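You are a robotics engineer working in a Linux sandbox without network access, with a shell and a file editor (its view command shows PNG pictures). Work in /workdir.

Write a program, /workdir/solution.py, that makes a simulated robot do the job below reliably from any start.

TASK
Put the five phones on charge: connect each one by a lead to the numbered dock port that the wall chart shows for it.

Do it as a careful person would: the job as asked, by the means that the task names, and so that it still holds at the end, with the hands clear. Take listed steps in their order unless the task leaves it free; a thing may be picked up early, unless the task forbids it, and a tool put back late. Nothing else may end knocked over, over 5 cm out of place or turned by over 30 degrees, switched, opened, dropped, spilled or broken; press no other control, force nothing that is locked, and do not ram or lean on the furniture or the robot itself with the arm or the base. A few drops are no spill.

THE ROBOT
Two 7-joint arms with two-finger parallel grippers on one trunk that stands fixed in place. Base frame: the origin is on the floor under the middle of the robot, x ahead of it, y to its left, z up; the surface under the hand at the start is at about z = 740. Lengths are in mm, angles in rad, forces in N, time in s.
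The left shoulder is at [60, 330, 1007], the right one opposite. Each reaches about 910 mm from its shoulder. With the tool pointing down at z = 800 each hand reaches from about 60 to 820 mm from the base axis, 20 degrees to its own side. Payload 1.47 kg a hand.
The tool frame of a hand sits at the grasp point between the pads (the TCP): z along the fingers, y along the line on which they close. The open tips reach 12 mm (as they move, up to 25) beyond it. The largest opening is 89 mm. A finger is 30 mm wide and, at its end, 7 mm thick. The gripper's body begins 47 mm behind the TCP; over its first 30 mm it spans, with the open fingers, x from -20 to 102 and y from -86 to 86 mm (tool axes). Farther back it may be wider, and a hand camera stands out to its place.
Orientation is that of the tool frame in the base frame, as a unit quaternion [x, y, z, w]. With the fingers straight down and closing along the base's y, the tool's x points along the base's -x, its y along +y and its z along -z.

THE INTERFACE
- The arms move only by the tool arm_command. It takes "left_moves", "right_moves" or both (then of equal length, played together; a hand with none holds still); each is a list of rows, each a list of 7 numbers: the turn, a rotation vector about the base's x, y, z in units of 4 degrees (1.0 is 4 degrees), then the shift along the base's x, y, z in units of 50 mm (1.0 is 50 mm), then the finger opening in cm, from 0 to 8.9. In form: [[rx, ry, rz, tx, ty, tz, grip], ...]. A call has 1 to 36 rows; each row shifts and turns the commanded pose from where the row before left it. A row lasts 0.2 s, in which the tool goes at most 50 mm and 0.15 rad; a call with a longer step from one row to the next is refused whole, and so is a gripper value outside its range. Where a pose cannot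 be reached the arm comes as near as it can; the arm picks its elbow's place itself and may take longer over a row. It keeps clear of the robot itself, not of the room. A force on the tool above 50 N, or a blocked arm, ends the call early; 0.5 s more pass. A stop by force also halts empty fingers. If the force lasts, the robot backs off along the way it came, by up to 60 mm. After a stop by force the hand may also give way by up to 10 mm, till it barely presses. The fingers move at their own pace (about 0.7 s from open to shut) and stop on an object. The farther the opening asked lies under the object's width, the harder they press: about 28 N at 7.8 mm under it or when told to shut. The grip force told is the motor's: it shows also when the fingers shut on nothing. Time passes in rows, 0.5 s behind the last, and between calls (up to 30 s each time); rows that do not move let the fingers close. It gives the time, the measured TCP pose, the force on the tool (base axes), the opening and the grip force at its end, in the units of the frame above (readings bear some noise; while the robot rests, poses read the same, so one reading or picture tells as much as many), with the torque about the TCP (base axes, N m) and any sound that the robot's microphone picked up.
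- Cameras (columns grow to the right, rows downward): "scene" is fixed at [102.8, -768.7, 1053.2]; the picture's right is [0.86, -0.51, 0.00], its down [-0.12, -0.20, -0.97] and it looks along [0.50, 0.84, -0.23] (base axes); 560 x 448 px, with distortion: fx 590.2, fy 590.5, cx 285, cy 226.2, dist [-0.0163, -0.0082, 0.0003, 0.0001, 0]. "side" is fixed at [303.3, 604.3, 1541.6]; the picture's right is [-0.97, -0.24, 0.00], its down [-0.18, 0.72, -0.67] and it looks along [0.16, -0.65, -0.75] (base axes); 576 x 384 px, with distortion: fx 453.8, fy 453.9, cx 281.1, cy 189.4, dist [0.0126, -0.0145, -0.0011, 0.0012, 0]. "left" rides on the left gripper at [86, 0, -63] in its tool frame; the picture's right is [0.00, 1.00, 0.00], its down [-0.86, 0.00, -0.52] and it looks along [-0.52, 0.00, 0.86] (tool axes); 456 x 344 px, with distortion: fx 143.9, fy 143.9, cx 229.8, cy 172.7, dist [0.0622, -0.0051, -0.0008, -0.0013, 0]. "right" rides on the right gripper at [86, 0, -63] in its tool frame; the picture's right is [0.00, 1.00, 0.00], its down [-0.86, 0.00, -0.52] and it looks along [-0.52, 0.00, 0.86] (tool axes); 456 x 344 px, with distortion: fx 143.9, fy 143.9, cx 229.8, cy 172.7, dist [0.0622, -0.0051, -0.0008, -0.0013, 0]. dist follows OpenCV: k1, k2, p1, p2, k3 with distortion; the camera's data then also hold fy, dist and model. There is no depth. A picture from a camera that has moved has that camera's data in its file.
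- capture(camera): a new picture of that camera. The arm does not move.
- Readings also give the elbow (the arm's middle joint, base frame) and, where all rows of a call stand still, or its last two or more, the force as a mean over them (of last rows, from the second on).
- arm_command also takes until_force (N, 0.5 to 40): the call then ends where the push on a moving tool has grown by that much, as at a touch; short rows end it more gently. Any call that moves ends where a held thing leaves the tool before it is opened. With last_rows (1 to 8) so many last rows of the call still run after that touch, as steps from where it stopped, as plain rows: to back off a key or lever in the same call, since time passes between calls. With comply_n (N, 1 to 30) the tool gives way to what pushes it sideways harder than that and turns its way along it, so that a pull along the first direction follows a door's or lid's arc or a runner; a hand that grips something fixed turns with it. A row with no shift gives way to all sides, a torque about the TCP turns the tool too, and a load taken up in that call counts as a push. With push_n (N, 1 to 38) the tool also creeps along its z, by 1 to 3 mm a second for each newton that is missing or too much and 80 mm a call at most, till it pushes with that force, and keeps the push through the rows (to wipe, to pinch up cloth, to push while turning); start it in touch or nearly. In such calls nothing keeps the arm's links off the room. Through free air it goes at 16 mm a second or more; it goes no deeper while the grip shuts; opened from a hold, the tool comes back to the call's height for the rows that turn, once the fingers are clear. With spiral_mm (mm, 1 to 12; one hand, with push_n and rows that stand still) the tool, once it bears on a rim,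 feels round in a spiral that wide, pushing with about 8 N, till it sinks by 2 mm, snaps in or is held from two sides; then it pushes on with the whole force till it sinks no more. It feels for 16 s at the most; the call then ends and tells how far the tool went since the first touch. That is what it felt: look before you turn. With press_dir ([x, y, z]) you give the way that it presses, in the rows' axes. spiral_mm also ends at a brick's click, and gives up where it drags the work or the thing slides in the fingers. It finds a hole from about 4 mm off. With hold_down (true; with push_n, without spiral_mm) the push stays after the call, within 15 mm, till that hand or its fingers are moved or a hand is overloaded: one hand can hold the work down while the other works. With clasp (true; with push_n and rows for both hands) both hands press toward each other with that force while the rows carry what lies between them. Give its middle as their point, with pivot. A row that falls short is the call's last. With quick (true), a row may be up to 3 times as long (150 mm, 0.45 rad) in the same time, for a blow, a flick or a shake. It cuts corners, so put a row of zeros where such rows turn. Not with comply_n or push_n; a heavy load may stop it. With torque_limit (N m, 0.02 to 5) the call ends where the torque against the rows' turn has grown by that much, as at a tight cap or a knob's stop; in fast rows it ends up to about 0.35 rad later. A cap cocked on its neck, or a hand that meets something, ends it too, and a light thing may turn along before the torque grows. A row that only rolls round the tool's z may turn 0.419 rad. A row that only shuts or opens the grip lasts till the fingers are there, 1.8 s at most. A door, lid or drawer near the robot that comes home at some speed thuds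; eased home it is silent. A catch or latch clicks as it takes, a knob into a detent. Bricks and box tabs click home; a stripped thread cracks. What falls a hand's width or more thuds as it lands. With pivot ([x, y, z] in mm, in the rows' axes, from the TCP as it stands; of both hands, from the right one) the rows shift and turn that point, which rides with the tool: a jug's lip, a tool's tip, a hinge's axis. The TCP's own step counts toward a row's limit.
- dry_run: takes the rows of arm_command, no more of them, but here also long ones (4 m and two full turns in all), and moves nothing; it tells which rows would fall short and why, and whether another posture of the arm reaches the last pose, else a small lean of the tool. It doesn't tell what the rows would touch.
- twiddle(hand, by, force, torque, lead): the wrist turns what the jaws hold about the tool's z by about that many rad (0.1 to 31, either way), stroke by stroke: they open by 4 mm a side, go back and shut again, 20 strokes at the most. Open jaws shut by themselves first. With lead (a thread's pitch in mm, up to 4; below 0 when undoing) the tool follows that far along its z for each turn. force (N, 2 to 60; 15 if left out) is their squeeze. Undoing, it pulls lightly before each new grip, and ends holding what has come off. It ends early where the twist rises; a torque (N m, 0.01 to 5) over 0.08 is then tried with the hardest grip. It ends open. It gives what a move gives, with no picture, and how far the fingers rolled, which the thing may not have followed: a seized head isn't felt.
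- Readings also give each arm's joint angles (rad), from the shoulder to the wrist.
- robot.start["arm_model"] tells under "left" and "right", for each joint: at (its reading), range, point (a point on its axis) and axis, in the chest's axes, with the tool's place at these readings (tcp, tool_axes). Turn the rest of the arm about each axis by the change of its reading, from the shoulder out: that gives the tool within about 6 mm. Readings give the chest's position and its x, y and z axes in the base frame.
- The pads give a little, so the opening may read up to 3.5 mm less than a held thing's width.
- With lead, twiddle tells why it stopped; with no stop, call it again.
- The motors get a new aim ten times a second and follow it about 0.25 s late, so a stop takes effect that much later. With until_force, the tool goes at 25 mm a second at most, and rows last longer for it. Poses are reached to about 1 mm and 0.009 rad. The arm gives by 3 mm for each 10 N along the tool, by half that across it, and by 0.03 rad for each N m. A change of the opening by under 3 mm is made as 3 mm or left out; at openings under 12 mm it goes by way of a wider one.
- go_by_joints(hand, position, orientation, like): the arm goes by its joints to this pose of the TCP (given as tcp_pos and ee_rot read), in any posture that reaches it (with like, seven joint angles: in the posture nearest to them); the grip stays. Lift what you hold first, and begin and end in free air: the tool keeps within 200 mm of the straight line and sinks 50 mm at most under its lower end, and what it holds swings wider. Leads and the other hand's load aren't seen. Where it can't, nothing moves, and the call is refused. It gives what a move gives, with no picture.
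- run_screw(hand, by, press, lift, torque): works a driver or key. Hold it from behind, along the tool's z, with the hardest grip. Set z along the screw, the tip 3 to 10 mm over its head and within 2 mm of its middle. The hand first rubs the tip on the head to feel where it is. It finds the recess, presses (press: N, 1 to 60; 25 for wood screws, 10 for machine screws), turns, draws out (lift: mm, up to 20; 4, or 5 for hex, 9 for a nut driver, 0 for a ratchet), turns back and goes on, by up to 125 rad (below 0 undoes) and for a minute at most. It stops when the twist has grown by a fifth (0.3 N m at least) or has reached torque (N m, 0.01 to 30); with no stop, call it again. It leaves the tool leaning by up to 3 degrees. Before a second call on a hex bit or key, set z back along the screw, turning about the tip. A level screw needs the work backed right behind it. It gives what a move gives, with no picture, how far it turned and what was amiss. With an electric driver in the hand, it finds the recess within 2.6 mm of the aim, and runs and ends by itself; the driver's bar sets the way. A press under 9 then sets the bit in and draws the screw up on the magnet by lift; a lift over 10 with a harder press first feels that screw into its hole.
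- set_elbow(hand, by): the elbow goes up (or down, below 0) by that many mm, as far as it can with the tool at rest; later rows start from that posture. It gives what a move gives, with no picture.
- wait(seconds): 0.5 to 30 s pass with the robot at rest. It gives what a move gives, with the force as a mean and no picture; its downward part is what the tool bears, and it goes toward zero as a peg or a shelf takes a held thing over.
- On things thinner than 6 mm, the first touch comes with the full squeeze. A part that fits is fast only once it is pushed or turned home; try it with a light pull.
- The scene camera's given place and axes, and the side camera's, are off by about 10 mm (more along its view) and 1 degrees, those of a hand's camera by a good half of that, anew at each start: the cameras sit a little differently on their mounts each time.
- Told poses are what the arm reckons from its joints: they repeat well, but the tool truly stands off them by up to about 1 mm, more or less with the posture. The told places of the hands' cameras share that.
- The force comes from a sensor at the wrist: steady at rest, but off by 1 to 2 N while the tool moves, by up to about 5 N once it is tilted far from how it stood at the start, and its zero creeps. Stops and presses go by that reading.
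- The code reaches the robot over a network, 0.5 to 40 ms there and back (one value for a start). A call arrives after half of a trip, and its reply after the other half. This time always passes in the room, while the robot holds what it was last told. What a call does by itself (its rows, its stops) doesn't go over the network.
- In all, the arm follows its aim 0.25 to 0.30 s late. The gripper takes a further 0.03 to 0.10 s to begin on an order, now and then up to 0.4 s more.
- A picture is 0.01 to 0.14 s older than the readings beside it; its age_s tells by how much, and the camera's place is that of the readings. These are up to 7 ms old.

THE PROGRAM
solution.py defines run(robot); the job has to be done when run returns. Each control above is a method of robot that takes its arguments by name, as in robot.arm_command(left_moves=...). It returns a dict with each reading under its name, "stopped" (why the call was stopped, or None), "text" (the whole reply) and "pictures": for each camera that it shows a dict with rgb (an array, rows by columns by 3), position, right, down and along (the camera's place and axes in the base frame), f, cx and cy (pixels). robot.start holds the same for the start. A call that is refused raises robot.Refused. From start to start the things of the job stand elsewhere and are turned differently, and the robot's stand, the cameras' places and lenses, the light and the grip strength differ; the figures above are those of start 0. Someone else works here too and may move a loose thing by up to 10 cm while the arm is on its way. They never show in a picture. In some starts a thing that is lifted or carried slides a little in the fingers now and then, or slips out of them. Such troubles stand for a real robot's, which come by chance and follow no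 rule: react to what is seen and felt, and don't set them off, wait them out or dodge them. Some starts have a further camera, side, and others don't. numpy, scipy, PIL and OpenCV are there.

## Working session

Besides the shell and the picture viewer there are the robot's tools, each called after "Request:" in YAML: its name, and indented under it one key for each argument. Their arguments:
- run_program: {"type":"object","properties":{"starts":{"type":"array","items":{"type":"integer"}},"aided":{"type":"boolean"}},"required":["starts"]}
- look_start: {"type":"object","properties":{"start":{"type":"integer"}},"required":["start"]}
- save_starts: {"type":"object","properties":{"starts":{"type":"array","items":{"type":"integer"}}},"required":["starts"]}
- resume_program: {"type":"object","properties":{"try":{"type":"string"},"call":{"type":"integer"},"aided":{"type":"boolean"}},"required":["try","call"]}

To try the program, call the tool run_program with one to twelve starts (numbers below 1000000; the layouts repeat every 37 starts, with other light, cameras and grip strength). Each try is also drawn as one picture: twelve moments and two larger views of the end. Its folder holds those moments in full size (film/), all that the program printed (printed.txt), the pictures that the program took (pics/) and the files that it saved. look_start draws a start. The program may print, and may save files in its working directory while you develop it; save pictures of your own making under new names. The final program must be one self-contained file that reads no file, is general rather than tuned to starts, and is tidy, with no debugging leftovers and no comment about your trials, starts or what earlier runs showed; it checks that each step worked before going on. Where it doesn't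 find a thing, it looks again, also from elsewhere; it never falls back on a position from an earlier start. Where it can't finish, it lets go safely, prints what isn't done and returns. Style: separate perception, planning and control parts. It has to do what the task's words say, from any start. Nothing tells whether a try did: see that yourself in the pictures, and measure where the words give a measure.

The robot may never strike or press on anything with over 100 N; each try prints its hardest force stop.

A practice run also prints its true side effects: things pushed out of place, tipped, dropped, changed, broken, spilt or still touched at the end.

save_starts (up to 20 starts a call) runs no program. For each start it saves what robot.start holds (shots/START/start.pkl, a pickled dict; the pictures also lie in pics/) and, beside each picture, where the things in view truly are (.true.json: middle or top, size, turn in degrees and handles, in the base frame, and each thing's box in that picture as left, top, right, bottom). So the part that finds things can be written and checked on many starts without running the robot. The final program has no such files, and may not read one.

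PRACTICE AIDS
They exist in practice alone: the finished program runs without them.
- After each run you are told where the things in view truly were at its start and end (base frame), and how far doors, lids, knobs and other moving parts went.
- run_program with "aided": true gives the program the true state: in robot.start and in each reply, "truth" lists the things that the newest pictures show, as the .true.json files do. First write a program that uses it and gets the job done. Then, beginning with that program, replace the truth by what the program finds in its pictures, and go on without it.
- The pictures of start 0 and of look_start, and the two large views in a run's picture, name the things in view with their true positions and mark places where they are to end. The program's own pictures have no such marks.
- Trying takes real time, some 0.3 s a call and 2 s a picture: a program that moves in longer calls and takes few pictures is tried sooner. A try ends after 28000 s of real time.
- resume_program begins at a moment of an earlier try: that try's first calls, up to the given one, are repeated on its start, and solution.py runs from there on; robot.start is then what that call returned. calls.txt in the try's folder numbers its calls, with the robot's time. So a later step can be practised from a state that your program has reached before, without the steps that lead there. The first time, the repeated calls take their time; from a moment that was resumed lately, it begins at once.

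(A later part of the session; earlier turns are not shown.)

View /workdir/tmp/a.png

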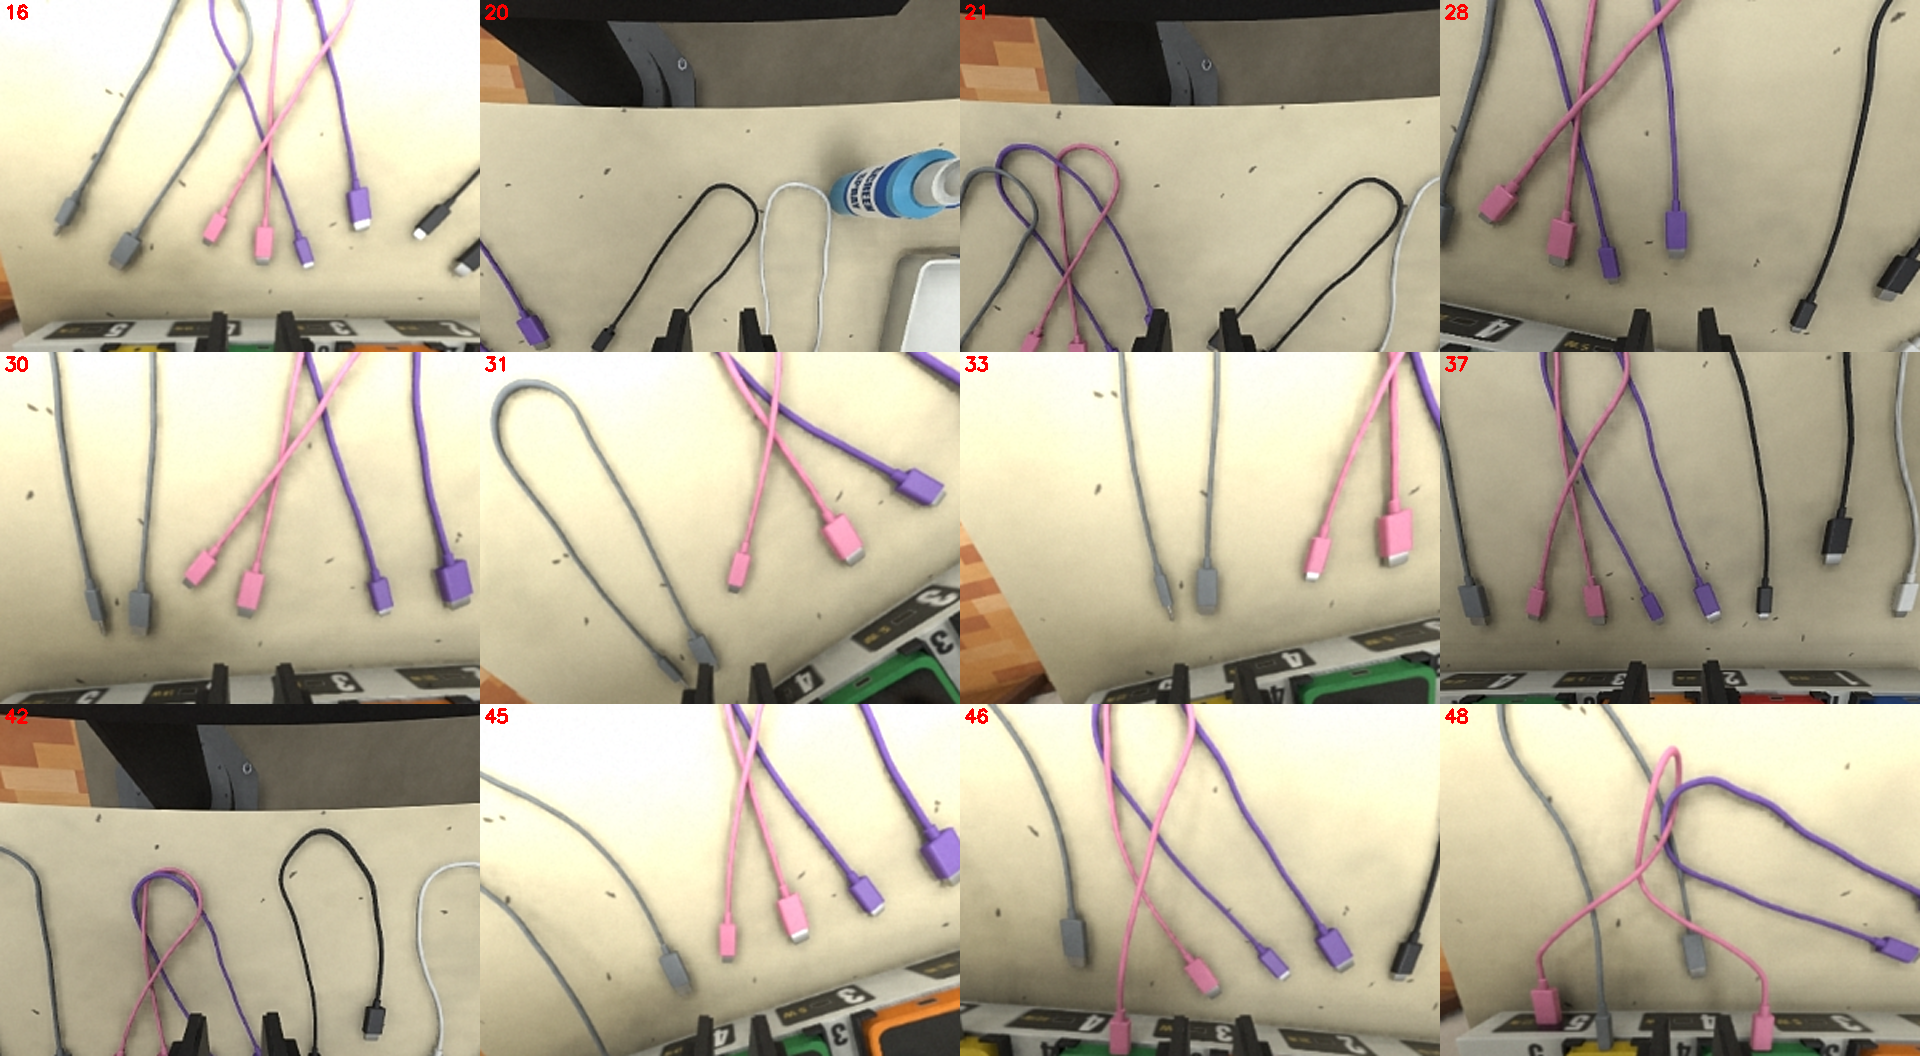

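```bash
cd /workdir && ls && wc -l src/*.py && diff -r src src_044 && echo same
```

```text
__pycache__
cam.py
data.py
dev
e1.py
ed.py
explib.py
fit1.py
lay.py
main.py
mk.py
ok.py
pics
pr.sh
runs
rv.py
sh.py
shots
sm.py
solution.py
src
src_028
src_029
src_037
src_038
src_042
src_044
src_orderW
src_phones_first
src_pre_comb
src_pre_hook
src_pre_stack
start0
t_burn.py
t_burn2.py
t_burn3.py
t_burn4.py
t_cal.py
t_chart.py
t_close.py
t_comb.py
t_crop.py
t_cross.py
t_depth.py
t_depth2.py
t_ev.py
t_hold.py
t_joint.py
t_lay.py
t_pitch.py
t_pl.py
t_plan.py
t_plug.py
t_post.py
t_push.py
t_reg.py
t_seq.py
t_sh.py
t_sheet.py
t_sheet2.py
t_skew.py
t_tk.py
t_top.py
t_trace.py
t_under.py
tmp
tools.py
   17 src/00_head.py
   65 src/10_things.py
  113 src/20_geometry.py
   81 src/30_view.py
  122 src/35_dock.py
  115 src/40_chart.py
  359 src/45_plugs.py
  424 src/50_plan.py
  257 src/60_control.py
  397 src/70_job.py
 1950 total
same
```

```bash
cd /workdir && cat src/50_plan.py
```

```text
# ======================================================================================
# Planning
# ======================================================================================

FINGER_GAP = 3.2            # between each open finger and the plug
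CROWDED = 15.0              # mm^2 of other things in the fingers' way
WAITING_X = -72.0           # how far before the dock a plug is laid down
DRAWN_BACK_X = -125.0       # and how far if another plug needs the port before it
LANE_REACH = 38.0           # how far to either side of its socket a cord gets in the fingers' way
SPARE_ROOM = 16.0           # the leftmost lead waits this much further out, which leaves its neighbour room
ASTRAY = 14.0               # a plug this far from its lane is moved
LAGGING = 24.0              # and so is one this far behind its place, where other leads' loops come to stand
ELBOW_ROOM = 24.0           # that a plug keeps from its neighbours and their cords
LONG_SPAN = 200.0           # a cord between sockets this far apart runs over the waiting plugs
MOST_TURN = 100.0           # of a held plug, at one go
MOST_SKEW = 5.0             # of a plug in its socket
PATIENCE = 2                # setbacks after which other plugs get their turn


@dataclass(eq=False)
class Task:
    """One plug, the socket that it has to go into, and the lane (its y) where it waits till then.

    `under` holds the leads that lie on top of its lead. `checked` tells that it was seen to be home.
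    """
    lead: Lead
    kind: PlugKind
    socket: np.ndarray
    socket_name: str
    lane: float
    under: set = field(default_factory=set)
    plug: Plug = None
    joined: bool = False
    checked: bool = False
    shifts: int = 0
    setbacks: int = 0

    @property
    def seated_place(self):
        """Where the plug's middle is when it is home."""
        return self.socket + [self.kind.travel - self.kind.tip, 0, 0]

    @property
    def lost(self):
        return not self.joined and self.plug is None

    def __str__(self):
        return f"{self.lead.name} lead's {self.kind.name} plug into {self.socket_name}"


def plan_tasks(bays, port_of, plugs):
    """Give each phone the nearest lead that fits its socket, and make a task of each plug."""
    cost = np.zeros((BAYS, BAYS))
    for (row, lead), (column, bay) in product(enumerate(LEADS), enumerate(bays)):
        ys = [plug.centre[1] for plug in plugs if plug.lead is lead]
        cost[row, column] = (1e6 * abs(bay.socket_width - lead.phone_plug.tip_width)
                             + ((np.mean(ys) - PHONE_Y[column]) ** 2 if ys else 0.0))
    tasks = []
    for lead, bay in zip(LEADS, linear_sum_assignment(cost)[1]):
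        phone = np.array([PHONE_FACE_X, PHONE_Y[bay], PHONE_SOCKET_Z])
        port = np.array([0.0, PORT_Y[port_of[bay]], PORT_Z])
        lane = phone[1] + (SPARE_ROOM if bay == 0 else 0.0)
        tasks += [Task(lead, lead.phone_plug, phone, f"phone {bay + 1} from the left", lane),
                  Task(lead, WIDE, port, f"port {port_of[bay] + 1}", lane + PITCH / 2)]
    for task in tasks:
        task.plug = next((plug for plug in plugs if plug.lead is task.lead and plug.kind is task.kind), None)
    return tasks


@dataclass
class Hold:
    """A place to shut the fingers: on a plug, or on its cord.

    With a run-in, the fingers come down at its first pose and push other cords away as they slide along it.
    """
    pose: Pose          # on the table under the TCP, with x towards the plug's tip
    width: float
    on_plug: bool = True
    run_in: tuple = ()
    crowding: float = 0.0       # how much of other things lies where the fingers come down (mm^2)

    @property
    def clean(self):
        return self.on_plug and self.crowding < CROWDED

    @property
    def opening(self):
        return max(self.width + 2 * FINGER_GAP, 13.0)

    @property
    def entry(self):
        return self.way[0]

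    @property
    def way(self):
        return [replace(self, pose=pose, run_in=()) for pose in (*self.run_in, self.pose)]

    def hand(self, flip=0.0, roll=0.0):
        """The hand there, with the finger ends on the table. A flip of 180 has it facing back."""
        return self.pose @ Pose(FINGER_LENGTH * UP, hand_axes(flip, 0, roll))

    def footprint(self):
        """Points of the table that have to be clear for the fingers to take nothing else."""
        half = np.array([FINGER_WIDTH / 2 + 2, self.opening / 2 + FINGER_THICKNESS + 1])
        return self.pose.outer(plane_grid([*-half, 0], [0, 1, 0], [1, 0, 0], 2 * half[::-1] + 1, 1.0))


def plug_hold(plug):
    return Hold(plug.pose @ level_pose(plug.kind.grip, 0, 0, 0), plug.width)


def cord_holds(cord):
    """Holds along a traced cord, from the plug outwards."""
    holds = []
    for middle in range(4, len(cord) - 3):
        chord = cord[middle - 3] - cord[middle + 3]
        place = cord[middle - 3:middle + 4].mean(axis=0)
        holds.append(Hold(level_pose(*place[:2], 0, np.degrees(np.arctan2(chord[1], chord[0]))), CORD_WIDTH, False))
    return holds


def hits_fixture(hold, tasks):
    """Whether the fingers, on their way down, would meet the dock or a plug in its socket."""
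    y = np.arange(-280.0, 320.0, 4.0)
    solid = [np.c_[0 * y, y, 0 * y + PHONE_SOCKET_Z + 7]]
    for task in tasks:
        if task.joined:
            x = np.arange(-48.0, 0.0, 3.0)
            half = np.where(x > -28, task.kind.width, RELIEF_WIDTH) / 2
            solid += [task.socket + np.c_[x, side * half, 0 * x + task.kind.height / 2] for side in (1, -1)]
    along, across, height = np.abs(hold.pose.inner(np.concatenate(solid))).T
    outline = hold.opening / 2 + np.interp(height, *FINGER_PROFILE)
    return bool(((along < FINGER_WIDTH / 2 + 2) & (across < outline + 1)).any())


def hits_bottle(hand, bottle, behind=CAMERA_IN_HAND[0]):
    """Whether a low hand, from its fingers back to its camera, comes too near these points of the spray bottle."""
    parts = hand.outer(np.linspace([0, 0, 0], [behind, 0, 0], 4))
    return bool((np.linalg.norm(bottle[:, None, :2] - parts[:, :2], axis=-1) < 42).any())


def run_ins(plug, tasks):
    """The ways on which open fingers can slide to a plug: from ahead of it, and astride its cord."""
    hold = plug_hold(plug)
    ahead, behind = ([hold.pose @ level_pose(way * distance, 0, 0, 0) for distance in range(6, most, 6)]
                     for way, most in ((1, 55), (-1, 25)))
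    ways = [] if hits_fixture(hold, tasks) else [()]
    for poses in (ahead, behind + [other.pose for other in cord_holds(plug.cord)]) if ways else ():
        for count, pose in enumerate(poses):
            if hits_fixture(replace(hold, pose=pose), tasks) or pose.axes[:, 0] @ hold.pose.axes[:, 0] < 0.4:
                break
            ways.append(tuple(poses[count::-2]))
    return ways


def choose_hold(patch, task, tasks):
    """The best hold on the plug, or else a free one on its cord, or None."""
    clutter = patch.clutter(task.plug) | ~patch.known
    holds = [replace(plug_hold(task.plug), run_in=run_in) for run_in in run_ins(task.plug, tasks)]
    holds += [hold for hold in cord_holds(task.plug.cord) if not hits_fixture(hold, tasks)]
    holds = [replace(hold, crowding=float(patch.sample(clutter, hold.entry.footprint(), outside=1.0).sum()))
             for hold in holds]

    def cost(hold):
        far = np.linalg.norm(hold.entry.pose.origin - plug_hold(task.plug).pose.origin)
        if hold.clean:
            return far / 8 + hold.crowding / 2 if hold.run_in else 0.0
        return far / 8 + (45 + hold.crowding / 2 if hold.on_plug else 30 + hold.crowding)

    safe = [hold for hold in holds if hold.crowding < (4 if hold.on_plug else 1) * CROWDED]
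    return min(safe if task.setbacks < PATIENCE else holds, key=cost, default=None)


def holds_alone(task, held_width):
    """Whether the fingers have shut on the plug and on no cord beside it, unless there has been no other way."""
    return -1.8 < held_width - task.plug.width < (task.kind.spare if task.setbacks <= PATIENCE else 1.8)


def mouth_pose(task, grip_height, roll=0.0):
    """The hand with the plug's tip just at its socket. It took the plug at a TCP height: flat, or on a bevel."""
    kind = task.kind
    offset = [kind.grip - kind.tip, 0, grip_height - (BEVEL_HEIGHT if roll else kind.height) / 2]
    return Pose(task.socket + turn("x", roll) @ offset, hand_axes(0, 0, roll))


def insertion_rolls(kind, held_width):
    """The rolls of the hand at which the held plug may be level. A twisted cord can keep a slim plug on a bevel."""
    return (45.0, -45.0, 0.0) if kind is SLIM and held_width < BEVEL_WIDTH + 0.4 else (0.0,)


def release_roll(task, width):
    """The roll of the hand that makes a plug of this width, if it is on its edge, fall flat when let go."""
    on_edge = task.kind is not ROUND and abs(width - task.kind.height) < 2.2
    return on_edge * (40.0 if (task.shifts + task.setbacks) % 2 else -40.0)


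def ready_to_connect(task, hold):
    """Whether the plug can go from this hold into its socket, without being laid down better first."""
    return (hold.clean and (not hold.run_in or task.shifts > 0)
            and not task.plug.on_edge and abs(task.plug.yaw) < MOST_TURN)


def sits_well(task, seen):
    """Whether a plug that is seen at its socket is straight and all the way in."""
    return task.seated_place[0] - seen.centre[0] < 0.75 * task.kind.travel and abs(seen.yaw) < MOST_SKEW


def partner(task, tasks):
    return next(other for other in tasks if other.lead is task.lead and other is not task)


def loose_others(task, tasks):
    return [other for other in tasks if other is not task and other.plug is not None]


def moved(plug, x, y, yaw):
    """The plug in a new place, with its cord running on to where it lay before."""
    pose = level_pose(x, y, 0, yaw)
    cord = np.r_[pose.outer([[plug.kind.rear - RELIEF_LENGTH - 15, 0, 0]]), plug.cord[-1:]]
    return replace(plug, centre=pose.origin, yaw=yaw, on_edge=False, cord=cord)


def laid_at(plug, y, x=WAITING_X):
    """The plug lying in the lane at y, turned towards the dock as far as a wrist can at one go."""
    return moved(plug, x, y, plug.yaw - np.clip(plug.yaw, -MOST_TURN, MOST_TURN))


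def carried(plug, hand_before, hand_after):
    """The plug after a hand has moved it."""
    pose = hand_after @ hand_before.inverse() @ plug.pose
    return moved(plug, *pose.origin[:2], float(np.degrees(np.arctan2(pose.axes[1, 0], pose.axes[0, 0]))))


def left_of(plug, other):
    """How far a plug lies to the left of another, judged beside the one that is further from the dock."""
    x = min(plug.centre[0], other.centre[0])
    return plug.y_at(x) - other.y_at(x)


def crossed(task, place, tasks):
    """The tasks whose loose plugs this one's passes on its way to a place."""
    return [other for other in loose_others(task, tasks)
            if left_of(task.plug, other.plug) * left_of(place, other.plug) < 0]


def squeeze(task, place, tasks):
    """By how much a place for the plug falls short of the room and the side that it should have of each other.

    The plugs have to end in the order of their lanes. But a lead can't be lifted over
    one that lies on top of it: the two would be wound round each other.
    """
    short = [0.0]
    for other in loose_others(task, tasks):
        side = left_of(task.plug, other.plug) if other.lead in task.under else task.lane - other.lane
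        short.append(max(ELBOW_ROOM - np.sign(side) * left_of(place, other.plug), 0.0))
    return float(np.linalg.norm(short))


def carry_height(task, start_y, place, tasks):
    """How high to lift a plug on its way to a place, to clear loose plugs and the cords of joined ones."""
    low, high = sorted((start_y, place.centre[1]))
    return max([45.0 if crossed(task, place, tasks) else 18.0]
               + [other.socket[2] + 12 for other in tasks if other.joined and low + 20 < other.socket[1] < high - 20])


def free_place(patch, task, wish, tasks, dragged):
    """The place nearest to the wished one where the fingers will find the plug free.

    A plug that is dragged doesn't get over other cords, so its own has to lie clear of them there.
    """
    clutter = patch.clutter(task.plug)
    room = cv2.distanceTransform(np.uint8(~clutter), cv2.DIST_L2, 5) * patch.step
    others = without_specks(clutter & (patch.evidence[task.lead] < 0), 40 / patch.step ** 2)
    trail = plane_grid([-95, -9, 0], [0, 1, 0], [1, 0, 0], (20, 80), 2.0)

    def cost(place):
        clear = patch.sample(room, plug_hold(place).footprint()[::3, ::3], outside=10.0)
        fouled = patch.sample(others, place.pose.outer(trail)).mean() if dragged else 0.0
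        short = 0.0 if dragged else squeeze(task, place, tasks) / ELBOW_ROOM
        return (np.linalg.norm((place.centre - wish.centre) * [0.6, 1, 0]) / 10 + 80 * fouled + 8 * short * (1 + short)
                + np.interp(clear.min(), [0, 10], [7, 0]) + 15 * np.interp(clear, [0, 6], [1, 0]).mean())

    xs = np.arange(max(wish.centre[0] - 60, DRAWN_BACK_X - 40), wish.centre[0] + 11, 10)
    return min((laid_at(task.plug, wish.centre[1] + dy, x) for x, dy in product(xs, range(-48, 49, 4))), key=cost)


def others_between(task, one_y, other_y, tasks):
    """The tasks, besides this one, whose loose plugs lie between two places along the dock."""
    low, high = sorted((one_y, other_y))
    return [other for other in loose_others(task, tasks) if low < other.plug.centre[1] < high]


def span(task, tasks):
    """From where to where along the dock the lead will run."""
    return sorted((task.socket[1], partner(task, tasks).socket[1]))


def has_to_wait(task, tasks):
    """Whether this is a wide plug whose lead would stretch across loose plugs, or wind round a loose lead."""
    low, high = span(task, tasks)
    passed = [other for other in loose_others(task, tasks)
              if other.kind is WIDE and (other.lane - task.lane) * (task.socket[1] - other.lane) > 0]
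    return task.kind is WIDE and (any(other.lead in task.under for other in passed)
                                  or high - low > LONG_SPAN and bool(others_between(task, low, high, tasks)))


def blockers(task, tasks):
    """The tasks whose loose plugs this one's cord would bury behind its socket, or that kept it from being taken."""
    def in_the_way(other):
        x, y, _ = other.plug.centre
        buried = abs(y - task.socket[1]) < LANE_REACH and x > (WAITING_X + DRAWN_BACK_X) / 2
        crowds = np.linalg.norm(evenly(other.plug.line, 3.0) - task.plug.centre, axis=1).min() < ELBOW_ROOM + 4
        return buried or crowds and task.setbacks > other.setbacks

    return list(filter(in_the_way, loose_others(task, tasks)))


def waiting_place(task, tasks, due=None):
    """The plug lying in its lane, drawn back if another plug gets that lane's port first."""
    earlier = [other for other in tasks
               if other is not task and (other.joined or other is due or has_to_wait(task, tasks))]
    taken = any(abs(other.socket[1] - task.lane) < LANE_REACH for other in earlier)
    return laid_at(task.plug, task.lane, DRAWN_BACK_X if taken else WAITING_X)


def next_to_spread(tasks):
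    """The next task to lay nearer to its lane and the place for its plug, or None twice.

    First come the moves that set two plugs in the right order, then those that get all the way.
    """
    moves = []
    for task in tasks:
        if task.plug is None or task.shifts + task.setbacks > PATIENCE + 1:
            continue
        goal = waiting_place(task, tasks)

        def off(place):
            return np.linalg.norm((place.centre - goal.centre) * [0.25, 1, 0])

        def cost(place):
            return off(place) + squeeze(task, place, tasks) ** 2 / 4

        place = goal
        if squeeze(task, goal, tasks) > 0:
            low, high = sorted((task.plug.centre[1], task.lane))
            places = product(np.arange(low - PITCH, high + PITCH, 4), np.linspace(WAITING_X, DRAWN_BACK_X, 3))
            place = min((laid_at(task.plug, y, x) for y, x in places), key=cost)
        sorts = bool(crossed(task, place, tasks)) and squeeze(task, place, tasks) < ELBOW_ROOM / 3
        there = off(place) < ASTRAY
        astray = off(task.plug) > ASTRAY or there and place.centre[0] - task.plug.centre[0] > LAGGING
        if sorts or astray and cost(task.plug) - cost(place) > ASTRAY - there * ASTRAY:
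            moves.append(((not (sorts or there), task.setbacks, not sorts, cost(place) - cost(task.plug)), task, place))
    return min(moves, key=lambda move: move[0], default=(None,) * 3)[1:]


def leads_on(lead, crossings):
    """The leads that lie on top of this one. That is mostly told by the crossings near the plugs."""
    def weight(upper, lower):
        return sum(crossing.sure * 0.5 ** (min(crossing.depth.values()) / 50) for crossing in crossings
                   if crossing.upper is upper and crossing.lower is lower)

    return {other for other in LEADS if weight(other, lead) - weight(lead, other) > 0.04}


def comb(row, crossings):
    """How to undo the crossings of two leads, whose tasks are in the order of their plugs: a cost, and the swaps.

    If two neighbouring plugs have the same first crossing, it goes when the upper one is lifted over the lower.
    """
    if not crossings:
        return 0.0 if row[0].lead is row[1].lead else np.inf, []
    ways = [(np.inf, [])]
    for index, (left, right) in enumerate(zip(row, row[1:])):
        one, two = (min(crossings, key=lambda crossing: crossing.depth[task.lead, task.kind]) for task in (left, right))
        if one is two and left.lead is not right.lead:
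            swap = (left, right) if one.upper is left.lead else (right, left)
            cost, later = comb([*row[:index], right, left, *row[index + 2:]],
                               [rest for rest in crossings if rest is not one])
            cost += sum(one.depth[task.lead, task.kind] for task in swap)
            ways.append((cost, later[1:] if later[:1] == [swap] else [swap] + later))
    return min(ways, key=lambda way: (way[0] == np.inf, len(way[1]), way[0]))


def hooked_pairs(tasks, crossings):
    """For each two neighbouring leads that are hooked into each other, the swaps that free them."""
    row = sorted((task for task in tasks if task.plug is not None), key=lambda task: -task.plug.centre[1])
    hooked = {}
    for four in (row[first:first + 4] for first in range(len(row) - 3)):
        pair = frozenset(task.lead for task in four)
        shared = [crossing for crossing in crossings if {crossing.upper, crossing.lower} == pair]
        if len({crossing.upper for crossing in shared if crossing.sure > 0.5}) == 2:
            cost, swaps = comb(four, shared)
            if swaps and cost < np.inf:
                hooked[pair] = swaps
    return hooked


def next_step(tasks):
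    """The next task, and the place to lay its plug at (None if it is to go into its socket).

    The wide plugs go in from right to left, each straight from its lane: one that is laid down
    beyond its own cord won't lie flat. The phones that a lead runs past get their plugs before.
    """
    def trouble(task):
        return max(end.setbacks for end in (task, partner(task, tasks)) if not end.joined) // (PATIENCE + 1)

    def rank(task):
        return trouble(task), task.kind is not WIDE, has_to_wait(task, tasks), task.lane

    def step_towards(due):
        low, high = span(due, tasks)
        for task in loose if due.kind is WIDE else ():
            if task.kind is not WIDE and low <= task.socket[1] <= high and trouble(task) <= trouble(due):
                return step_towards(task)
        for task in sorted(blockers(due, tasks), key=rank):
            if task.kind is due.kind and rank(task)[:3] <= rank(due)[:3] and not blockers(task, tasks):
                return step_towards(task)
            if max(task.shifts, task.setbacks) <= PATIENCE:
                return task, waiting_place(task, tasks, due)
        return due, None

    loose = sorted((task for task in tasks if task.plug is not None), key=rank)
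    return step_towards(loose[0]) if loose else (None, None)
```

```bash
cd /workdir && cat src/70_job.py
```

```text
# ======================================================================================
# The job
# ======================================================================================

class GiveUp(Exception):
    """The job can't be carried on."""


class Job:
    DOCK_LOOKS = ((420, 60, 190), (340, 0, 230), (500, 160, 210), (460, -60, 170))
    LABEL_LOOKS = ((-110, 70, 135, 0, 30), (-45, 170, 95, 0, 22), (-55, 20, 90, 30, 22),
                   (-55, 110, 90, -30, 22), (-70, 90, 120, 0, 0))
    CHART_LOOKS = ((70, 20, 345, 55), (30, 60, 330, 60), (80, 90, 380, 50))
    SURVEY_ROWS = ((-40, (215, 75, -65, -205)), (-130, (290, 150, 10, -130, -260)), (15, (285, 145, 5, -135, -250)))
    BACK_ROW = (-160, (215, 75, -65, -205))
    AIMS = ((0, 0), (0, 1.4), (1.4, 0.7), (-1.4, 0.7), (0, 2.8), (0, -1.4), (2.8, 0), (-2.8, 0))
    SWAP_MOVES = ((0, -0.3, -55), (1, 0.2, -110), (0, 0.9, -55))    # which plug, how far across, and its x
    MOST_HOOKS = 6
    MOST_STEPS = 36

    def __init__(self, robot):
        self.arms = Arms(robot)
        self.bays = self.port_of = None
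        self.tasks = []
        self.doubted = []
        self.bottle = np.zeros((0, 3))

    @property
    def plugs(self):
        return [task.plug for task in self.tasks if task.plug is not None]

    # ---- getting to know the bench

    def find_dock(self):
        arm = self.arms.left
        for x, y, z in self.DOCK_LOOKS:
            self.arms.bring(arm, Pose([x, y, z], hand_axes(0, 35)), opening=24)
            dock, _ = search_dock(arm.look(), level_pose(x + 130, 0, 0, 0), (150, 240), np.arange(-12, 13, 3), 3.0)
            for _ in range(3):
                self.arms.bring(arm, dock @ Pose([-125, 0, 165], hand_axes(0, 35)))
                before, (dock, contrast) = dock, search_dock(arm.look(), dock, (40, 130), np.arange(-4, 5), 2.0)
                if contrast > 0.3 and np.linalg.norm(dock.origin - before.origin) < 50:
                    return arm.frame @ dock
        raise GiveUp("the dock wasn't found")

    def calibrate_arm(self, arm):
        """Tie the arm and its camera to the dock. Returns the views of the labels."""
        for spread in (0, 25, -25):
            views = []
            for x, y, z, yaw, tilt in self.LABEL_LOOKS + ((-95, 100, 85, 0, -25),):
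                pose = Pose([x - abs(spread) / 2, arm.sign * y + spread, z], hand_axes(arm.sign * yaw, tilt))
                arm.move(pose, rest=1) if views else self.arms.bring(arm, pose, opening=24)
                views.append(arm.look())
            frame, mount, misfit = calibrate(views[:-1], views[-1], arm.frame)
            if misfit < 0.45:
                arm.work_in(frame)
                arm.mount = mount
                return [view.place(frame, mount) for view in views[:-1]]
        raise GiveUp(f"the {arm.side} camera couldn't be tied to the dock")

    def read_assignment(self, label_views):
        """The bays, and for each phone the bay of its port."""
        arm = self.arms.right
        for x, y, z, tilt in self.CHART_LOOKS:
            self.arms.bring(arm, Pose([x, -y, z], hand_axes(0, tilt)))
            bays, columns = read_bays(label_views), read_chart(arm.look())
            port_of = bays and columns and match_chart(bays, columns)
            if port_of:
                return bays, port_of
        raise GiveUp("the chart couldn't be matched to the dock")

    def lay_flat(self, view, low, high, step):
        hidden = [joined_plug_corners(task.kind, task.socket) for task in self.tasks if task.joined]
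        patch = TablePatch(view, low, high, step, hidden)
        self.bottle = np.r_[self.bottle, patch.bottle]
        return patch

    def in_passing(self, things, y_of):
        """Things along the dock, in the order that takes the fewest changes of arm."""
        busy = self.arms.busy
        return sorted(things, key=lambda thing: (y_of(thing) * busy.sign < 0, abs(y_of(thing) - busy.aim.origin[1])))

    def survey(self, x, ys):
        """Look the table over from above a row of places along the dock."""
        patches = []
        for y in self.in_passing(ys, float):
            arm = self.arms.left if y > 0 else self.arms.right
            if self.arms.bring(arm, Pose([x, y, 135], hand_axes(0, -15))):
                patches.append(self.lay_flat(arm.look(), (-280, y - 150), (0, y + 150), 0.8))
        return patches

    def locate(self, patches, lead):
        """The lead's loose plugs by kind, as far as the patches show them."""
        loose = {task.kind: task.plug for task in self.tasks if task.lead is lead and not task.joined}
        others = [task.plug.centre for task in self.tasks if task.lead is not lead and task.plug is not None]
        return locate_ends(patches, lead, loose, self.doubted + others)

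    def update_plugs(self, patches):
        for lead in LEADS:
            found = self.locate(patches, lead)
            for task in self.tasks:
                if task.lead is lead:
                    task.plug = found.get(task.kind)

    def search(self):
        """Find the loose plugs anew, and look from further places while any is missing. Returns the patches."""
        patches = []
        for row in self.SURVEY_ROWS:
            patches += self.survey(*row)
            self.update_plugs(patches)
            if not any(task.lost for task in self.tasks):
                break
        return patches

    def study_tangle(self, patches):
        """Note which leads lie on which. Returns their crossings."""
        crossings = find_crossings(patches + self.survey(*self.BACK_ROW), self.plugs)
        for task in self.tasks:
            task.under = leads_on(task.lead, crossings)
        return crossings

    def prepare(self):
        dock = self.find_dock()
        label_views = []
        for arm in self.arms:
            arm.work_in(dock)
            label_views += self.calibrate_arm(arm)
            dock = arm.frame
        self.bays, self.port_of = self.read_assignment(label_views)
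        patches = self.survey(*self.SURVEY_ROWS[0])
        plugs = [plug for lead in LEADS
                 for plug in locate_ends(patches, lead, {WIDE: None, lead.phone_plug: None}).values()]
        self.tasks = plan_tasks(self.bays, self.port_of, plugs)
        self.update_plugs(patches)
        self.study_tangle(self.search() if any(task.lost for task in self.tasks) else patches)

    # ---- handling one plug

    def inspect(self, task):
        """Look straight down at the plug, and measure it and its neighbours anew. Returns the patch, or None."""
        for _ in range(3):
            expected = task.plug
            yaw = float(np.clip(wrap(2 * expected.yaw) / 2, -40, 40))
            over = Pose(expected.centre + 45 * heading(yaw) + 105 * UP, hand_axes(yaw, -12))
            if hits_bottle(over, self.bottle, behind=0):
                over = over.shifted(60 * UP)
            arm = self.arms.best_for(over, mouth_pose(task, FINGER_LENGTH)) or self.arms.best_for(over)
            if arm is None or not self.arms.bring(arm, over, opening=plug_hold(expected).opening):
                return None
            patch = self.lay_flat(arm.look(), expected.centre[:2] - [130, 140], expected.centre[:2] + [130, 140], 0.5)
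            near = [other for other in loose_others(task, self.tasks)
                    if abs(other.plug.centre[1] - expected.centre[1]) < 125]
            found = {lead: self.locate([patch], lead) for lead in {other.lead for other in (task, *near)}}
            if task.kind not in found[task.lead]:
                self.doubted.append(expected.centre)
                return None
            task.plug = measure_plug(patch, found[task.lead][task.kind])
            for other in near:
                seen = found[other.lead].get(other.kind)
                if seen is not None and seen.fit > 0.5:
                    other.plug = seen
            if np.linalg.norm(task.plug.centre - expected.centre) < 12:
                return patch
        return None

    def grip(self, arm, hold, flip=0.0):
        """Shut the fingers at a hold, unless they stand on more than a cord. Returns how high they stand."""
        if not self.arms.bring(arm, hold.entry.hand(flip).at_height(Arms.CLEAR_HEIGHT), opening=hold.opening):
            return np.inf
        rest = feel_table(arm)
        if hold.run_in and rest < 7.0:
            arm.move(*(part.hand(flip).at_height(arm.aim.origin[2]) for part in hold.way[1:]), step=4, until_force=6)
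            rest = rest if rest < 1.8 else feel_table(arm)
        if rest < CORD_WIDTH + 0.8:
            arm.set_opening(0)
        return rest

    def insert(self, arm, task, mouth):
        """Carry the held plug to its socket and push it home. Tells whether it went in."""
        near = mouth.shifted([-14, 0, 0])
        if not arm.move(arm.aim.at_height(88), mouth.shifted([-30, 0, 0]).at_height(88), near,
                        step=5, rest=1, until_force=12):
            return False
        for dy, dz in self.AIMS:
            if arm.width < task.kind.width - 4:
                return False
            outcome = push_home(arm, mouth.shifted([0, dy, dz]), task.kind)
            if outcome != "rim":
                break
        if outcome != "home":
            arm.move(near, step=5)
        return outcome == "home"

    def connect(self, arm, task, hold, fallback):
        """Take the plug and put it into its socket, or else lay it at a place. Tells whether it went in."""
        rest = self.grip(arm, hold)
        taken = arm.pose
        if rest < 1.8 and holds_alone(task, arm.width):
            mouths = [mouth_pose(task, taken.origin[2], roll) for roll in insertion_rolls(task.kind, arm.width)]
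            task.joined = any(arm.width > 2 and self.insert(arm, task, mouth) for mouth in mouths)
        if task.joined or arm.opening > 0 or arm.width < 2:
            let_go(arm)
        else:
            hand = plug_hold(fallback).hand(roll=release_roll(task, arm.width))
            lift = carry_height(task, arm.aim.origin[1], fallback, self.tasks)
            task.plug = carried(task.plug, taken, lay_down(arm, hand, lift))
        if task.joined:
            task.plug, self.doubted = None, []
        return task.joined

    def relay(self, task, hold, place):
        """Move the plug to another place on the table. Tells whether it was lifted there, and alone."""
        goal = replace(hold, pose=place.pose @ task.plug.pose.inverse() @ hold.pose)
        roll = release_roll(task, hold.width) if hold.clean else 0.0
        for flip in (0.0, 180.0):
            hands = hold.entry.hand(flip), hold.hand(flip), goal.hand(flip, roll)
            arm = self.arms.best_for(*hands)
            if arm is None or any(hits_bottle(hand, self.bottle) for hand in hands):
                continue
            self.grip(arm, hold, flip)
            if arm.opening > 0 or arm.width < 1:
                let_go(arm)
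                return False
            lifted = hold.on_plug and holds_alone(task, arm.width)
            lift = carry_height(task, arm.aim.origin[1], place, self.tasks) if lifted else 0.0
            for other in crossed(task, place, self.tasks) if lifted else ():
                other.under |= {task.lead} - {other.lead}
            task.plug = carried(task.plug, arm.pose, lay_down(arm, hands[2], lift))
            task.shifts += lifted
            return lifted
        return False

    def take_step(self, task, place):
        """Connect the plug, or lay it at a place. Tells whether all went as planned."""
        patch = self.inspect(task)
        if patch is None:
            return False
        if place is None and next_step(self.tasks)[0] is not task:
            return True
        plug, hold = task.plug, choose_hold(patch, task, self.tasks)
        if hold is None:
            return False
        x, y, _ = (place or waiting_place(task, self.tasks)).centre
        if not hold.clean:
            x = np.clip(plug.centre[0] - 15, DRAWN_BACK_X, WAITING_X)
            y = np.clip(y, plug.centre[1] - 40, plug.centre[1] + 40)
        goal = free_place(patch, task, laid_at(plug, y, x), self.tasks, dragged=not hold.clean)
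        if place is not None and not plug.on_edge and np.linalg.norm(goal.centre - plug.centre) < 8:
            task.shifts += 1
            return True
        if place is None and ready_to_connect(task, hold) and not hits_bottle(hold.entry.hand(), self.bottle):
            arm = self.arms.best_for(hold.entry.hand(), hold.hand(), mouth_pose(task, FINGER_LENGTH))
            if arm is not None:
                return self.connect(arm, task, hold, goal)
        return self.relay(task, hold, goal)

    def attempt(self, task, place):
        """Take a step, and look the table over if it didn't go as planned. Tells whether it did."""
        done = self.take_step(task, place)
        task.setbacks += not done
        if not done or task.joined and any(other.lost for other in self.tasks):
            self.search()
        return done

    def spread_out(self):
        """Lay each plug in its own lane. Returns the patches that show them there."""
        patches = []
        while True:
            task, place = next_to_spread(self.tasks)
            if task is not None:
                self.attempt(task, place)
                patches = []
            elif not patches:
                patches = self.search()
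            else:
                break
        for task in self.tasks:
            task.shifts = task.setbacks = 0
        return patches

    def swap(self, upper, lower):
        """Make two neighbouring plugs change lanes, the upper passing over the lower. Tells whether they did."""
        start, end = upper.lane, lower.lane
        for task in (upper, lower):
            task.under -= {upper.lead, lower.lead}
        for which, share, x in self.SWAP_MOVES:
            task = (upper, lower)[which]
            task.lane = start + share * (end - start)
            tries = (self.attempt(task, laid_at(task.plug, task.lane, x)) for _ in range(3) if task.plug is not None)
            if not any(tries):
                return False
        upper.lane, lower.lane = end, start
        return lower.plug is not None and left_of(upper.plug, lower.plug) * (end - start) > 0

    def unhook(self, swaps):
        """Free two leads of each other. They may change places by that, so the phones are shared out anew."""
        for upper, lower in swaps:
            if not self.swap(upper, lower):
                break
        under = {(task.lead, task.kind): task.under for task in self.tasks}
        self.tasks = plan_tasks(self.bays, self.port_of, self.plugs)
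        for task in self.tasks:
            task.under = under[task.lead, task.kind]

    def sort_leads(self):
        """Lay the leads side by side, each before its phone and free of the others."""
        tried = []
        while True:
            crossings = self.study_tangle(self.spread_out())
            hooked = hooked_pairs(self.tasks, crossings)
            pair = min(hooked, key=tried.count, default=None)
            if pair is None or tried.count(pair) > PATIENCE or len(tried) == self.MOST_HOOKS:
                return
            tried.append(pair)
            self.unhook(hooked[pair])

    # ---- checking the work

    def look_at_joint(self, task):
        """The plug as it is seen at its socket, or None if it doesn't show there."""
        for x, aside in ((55, 0), (40, 30), (40, -30)):
            over = Pose([x, task.socket[1] + aside, 110], hand_axes(0, -12))
            arm = self.arms.best_for(over)
            if arm is not None and self.arms.bring(arm, over):
                seen = measure_joint(arm.look(), task.lead, task.kind, task.seated_place)
                if seen is not None:
                    return seen
        return None

    def press_in(self, task, seen):
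        """Feel for a plug at its socket, set it straight and push it in. Tells whether it was there."""
        mouth = mouth_pose(task, FINGER_LENGTH + 1.5)
        hold = plug_hold(seen or Plug(task.lead, task.kind, task.seated_place, 0.0))
        hand = hold.hand().at_height(mouth.origin[2])
        arm = self.arms.best_for(hand)
        if arm is None or not self.arms.bring(arm, hand.at_height(105), opening=hold.opening):
            return False
        if arm.move(hand, step=4, until_force=4):
            arm.set_opening(0)
        there = abs(arm.width - task.kind.width) < 1.8
        if there:
            arm.move(Pose([hand.origin[0], *mouth.origin[1:]], mouth.axes), step=1, until_force=20, pressing=True)
            arm.move(mouth.shifted([task.kind.travel + 14, 0, 0]), step=0.8, until_force=26, pressing=True)
            ease(arm, mouth.axes)
        let_go(arm)
        return there

    def check_joints(self):
        """Tells whether every plug is home. Those that stand out are pressed in, those that have left are sought."""
        for arm in self.arms:
            arm.heard_pop = False
        for task in self.in_passing([task for task in self.tasks if task.joined], lambda task: task.socket[1]):
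            seen = self.look_at_joint(task)
            task.checked = seen is not None and sits_well(task, seen)
            if not task.checked:
                task.joined = self.press_in(task, seen) or seen is not None
        if any(task.lost for task in self.tasks):
            self.search()
        return all(task.checked for task in self.tasks)

    def connect_all(self):
        rounds = 0
        for _ in range(self.MOST_STEPS):
            if any(arm.heard_pop for arm in self.arms):
                self.check_joints()
            task, place = next_step(self.tasks)
            if task is not None:
                self.attempt(task, place)
            elif rounds == 3 or self.check_joints():
                return
            else:
                rounds += 1
        self.check_joints()

    def finish(self):
        """Lay down whatever a hand still holds, take both hands clear, and say what isn't done."""
        for arm in self.arms:
            if arm.opening == 0:
                lay_down(arm, arm.aim, 0.0)
            self.arms.park(arm)
        for task in self.tasks:
            if not task.checked:
                print(f"Not seen to be home: {task}." if task.joined else f"Not done: {task}.")
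        if not self.tasks:
            print("Not done: no phone is on charge.")


def run(robot):
    job = Job(robot)
    try:
        job.prepare()
        job.sort_leads()
        job.connect_all()
    except Exception as reason:  # whatever stops the work, the hands have to end empty and clear
        print(f"Stopped: {reason!r}")
    job.finish()
```

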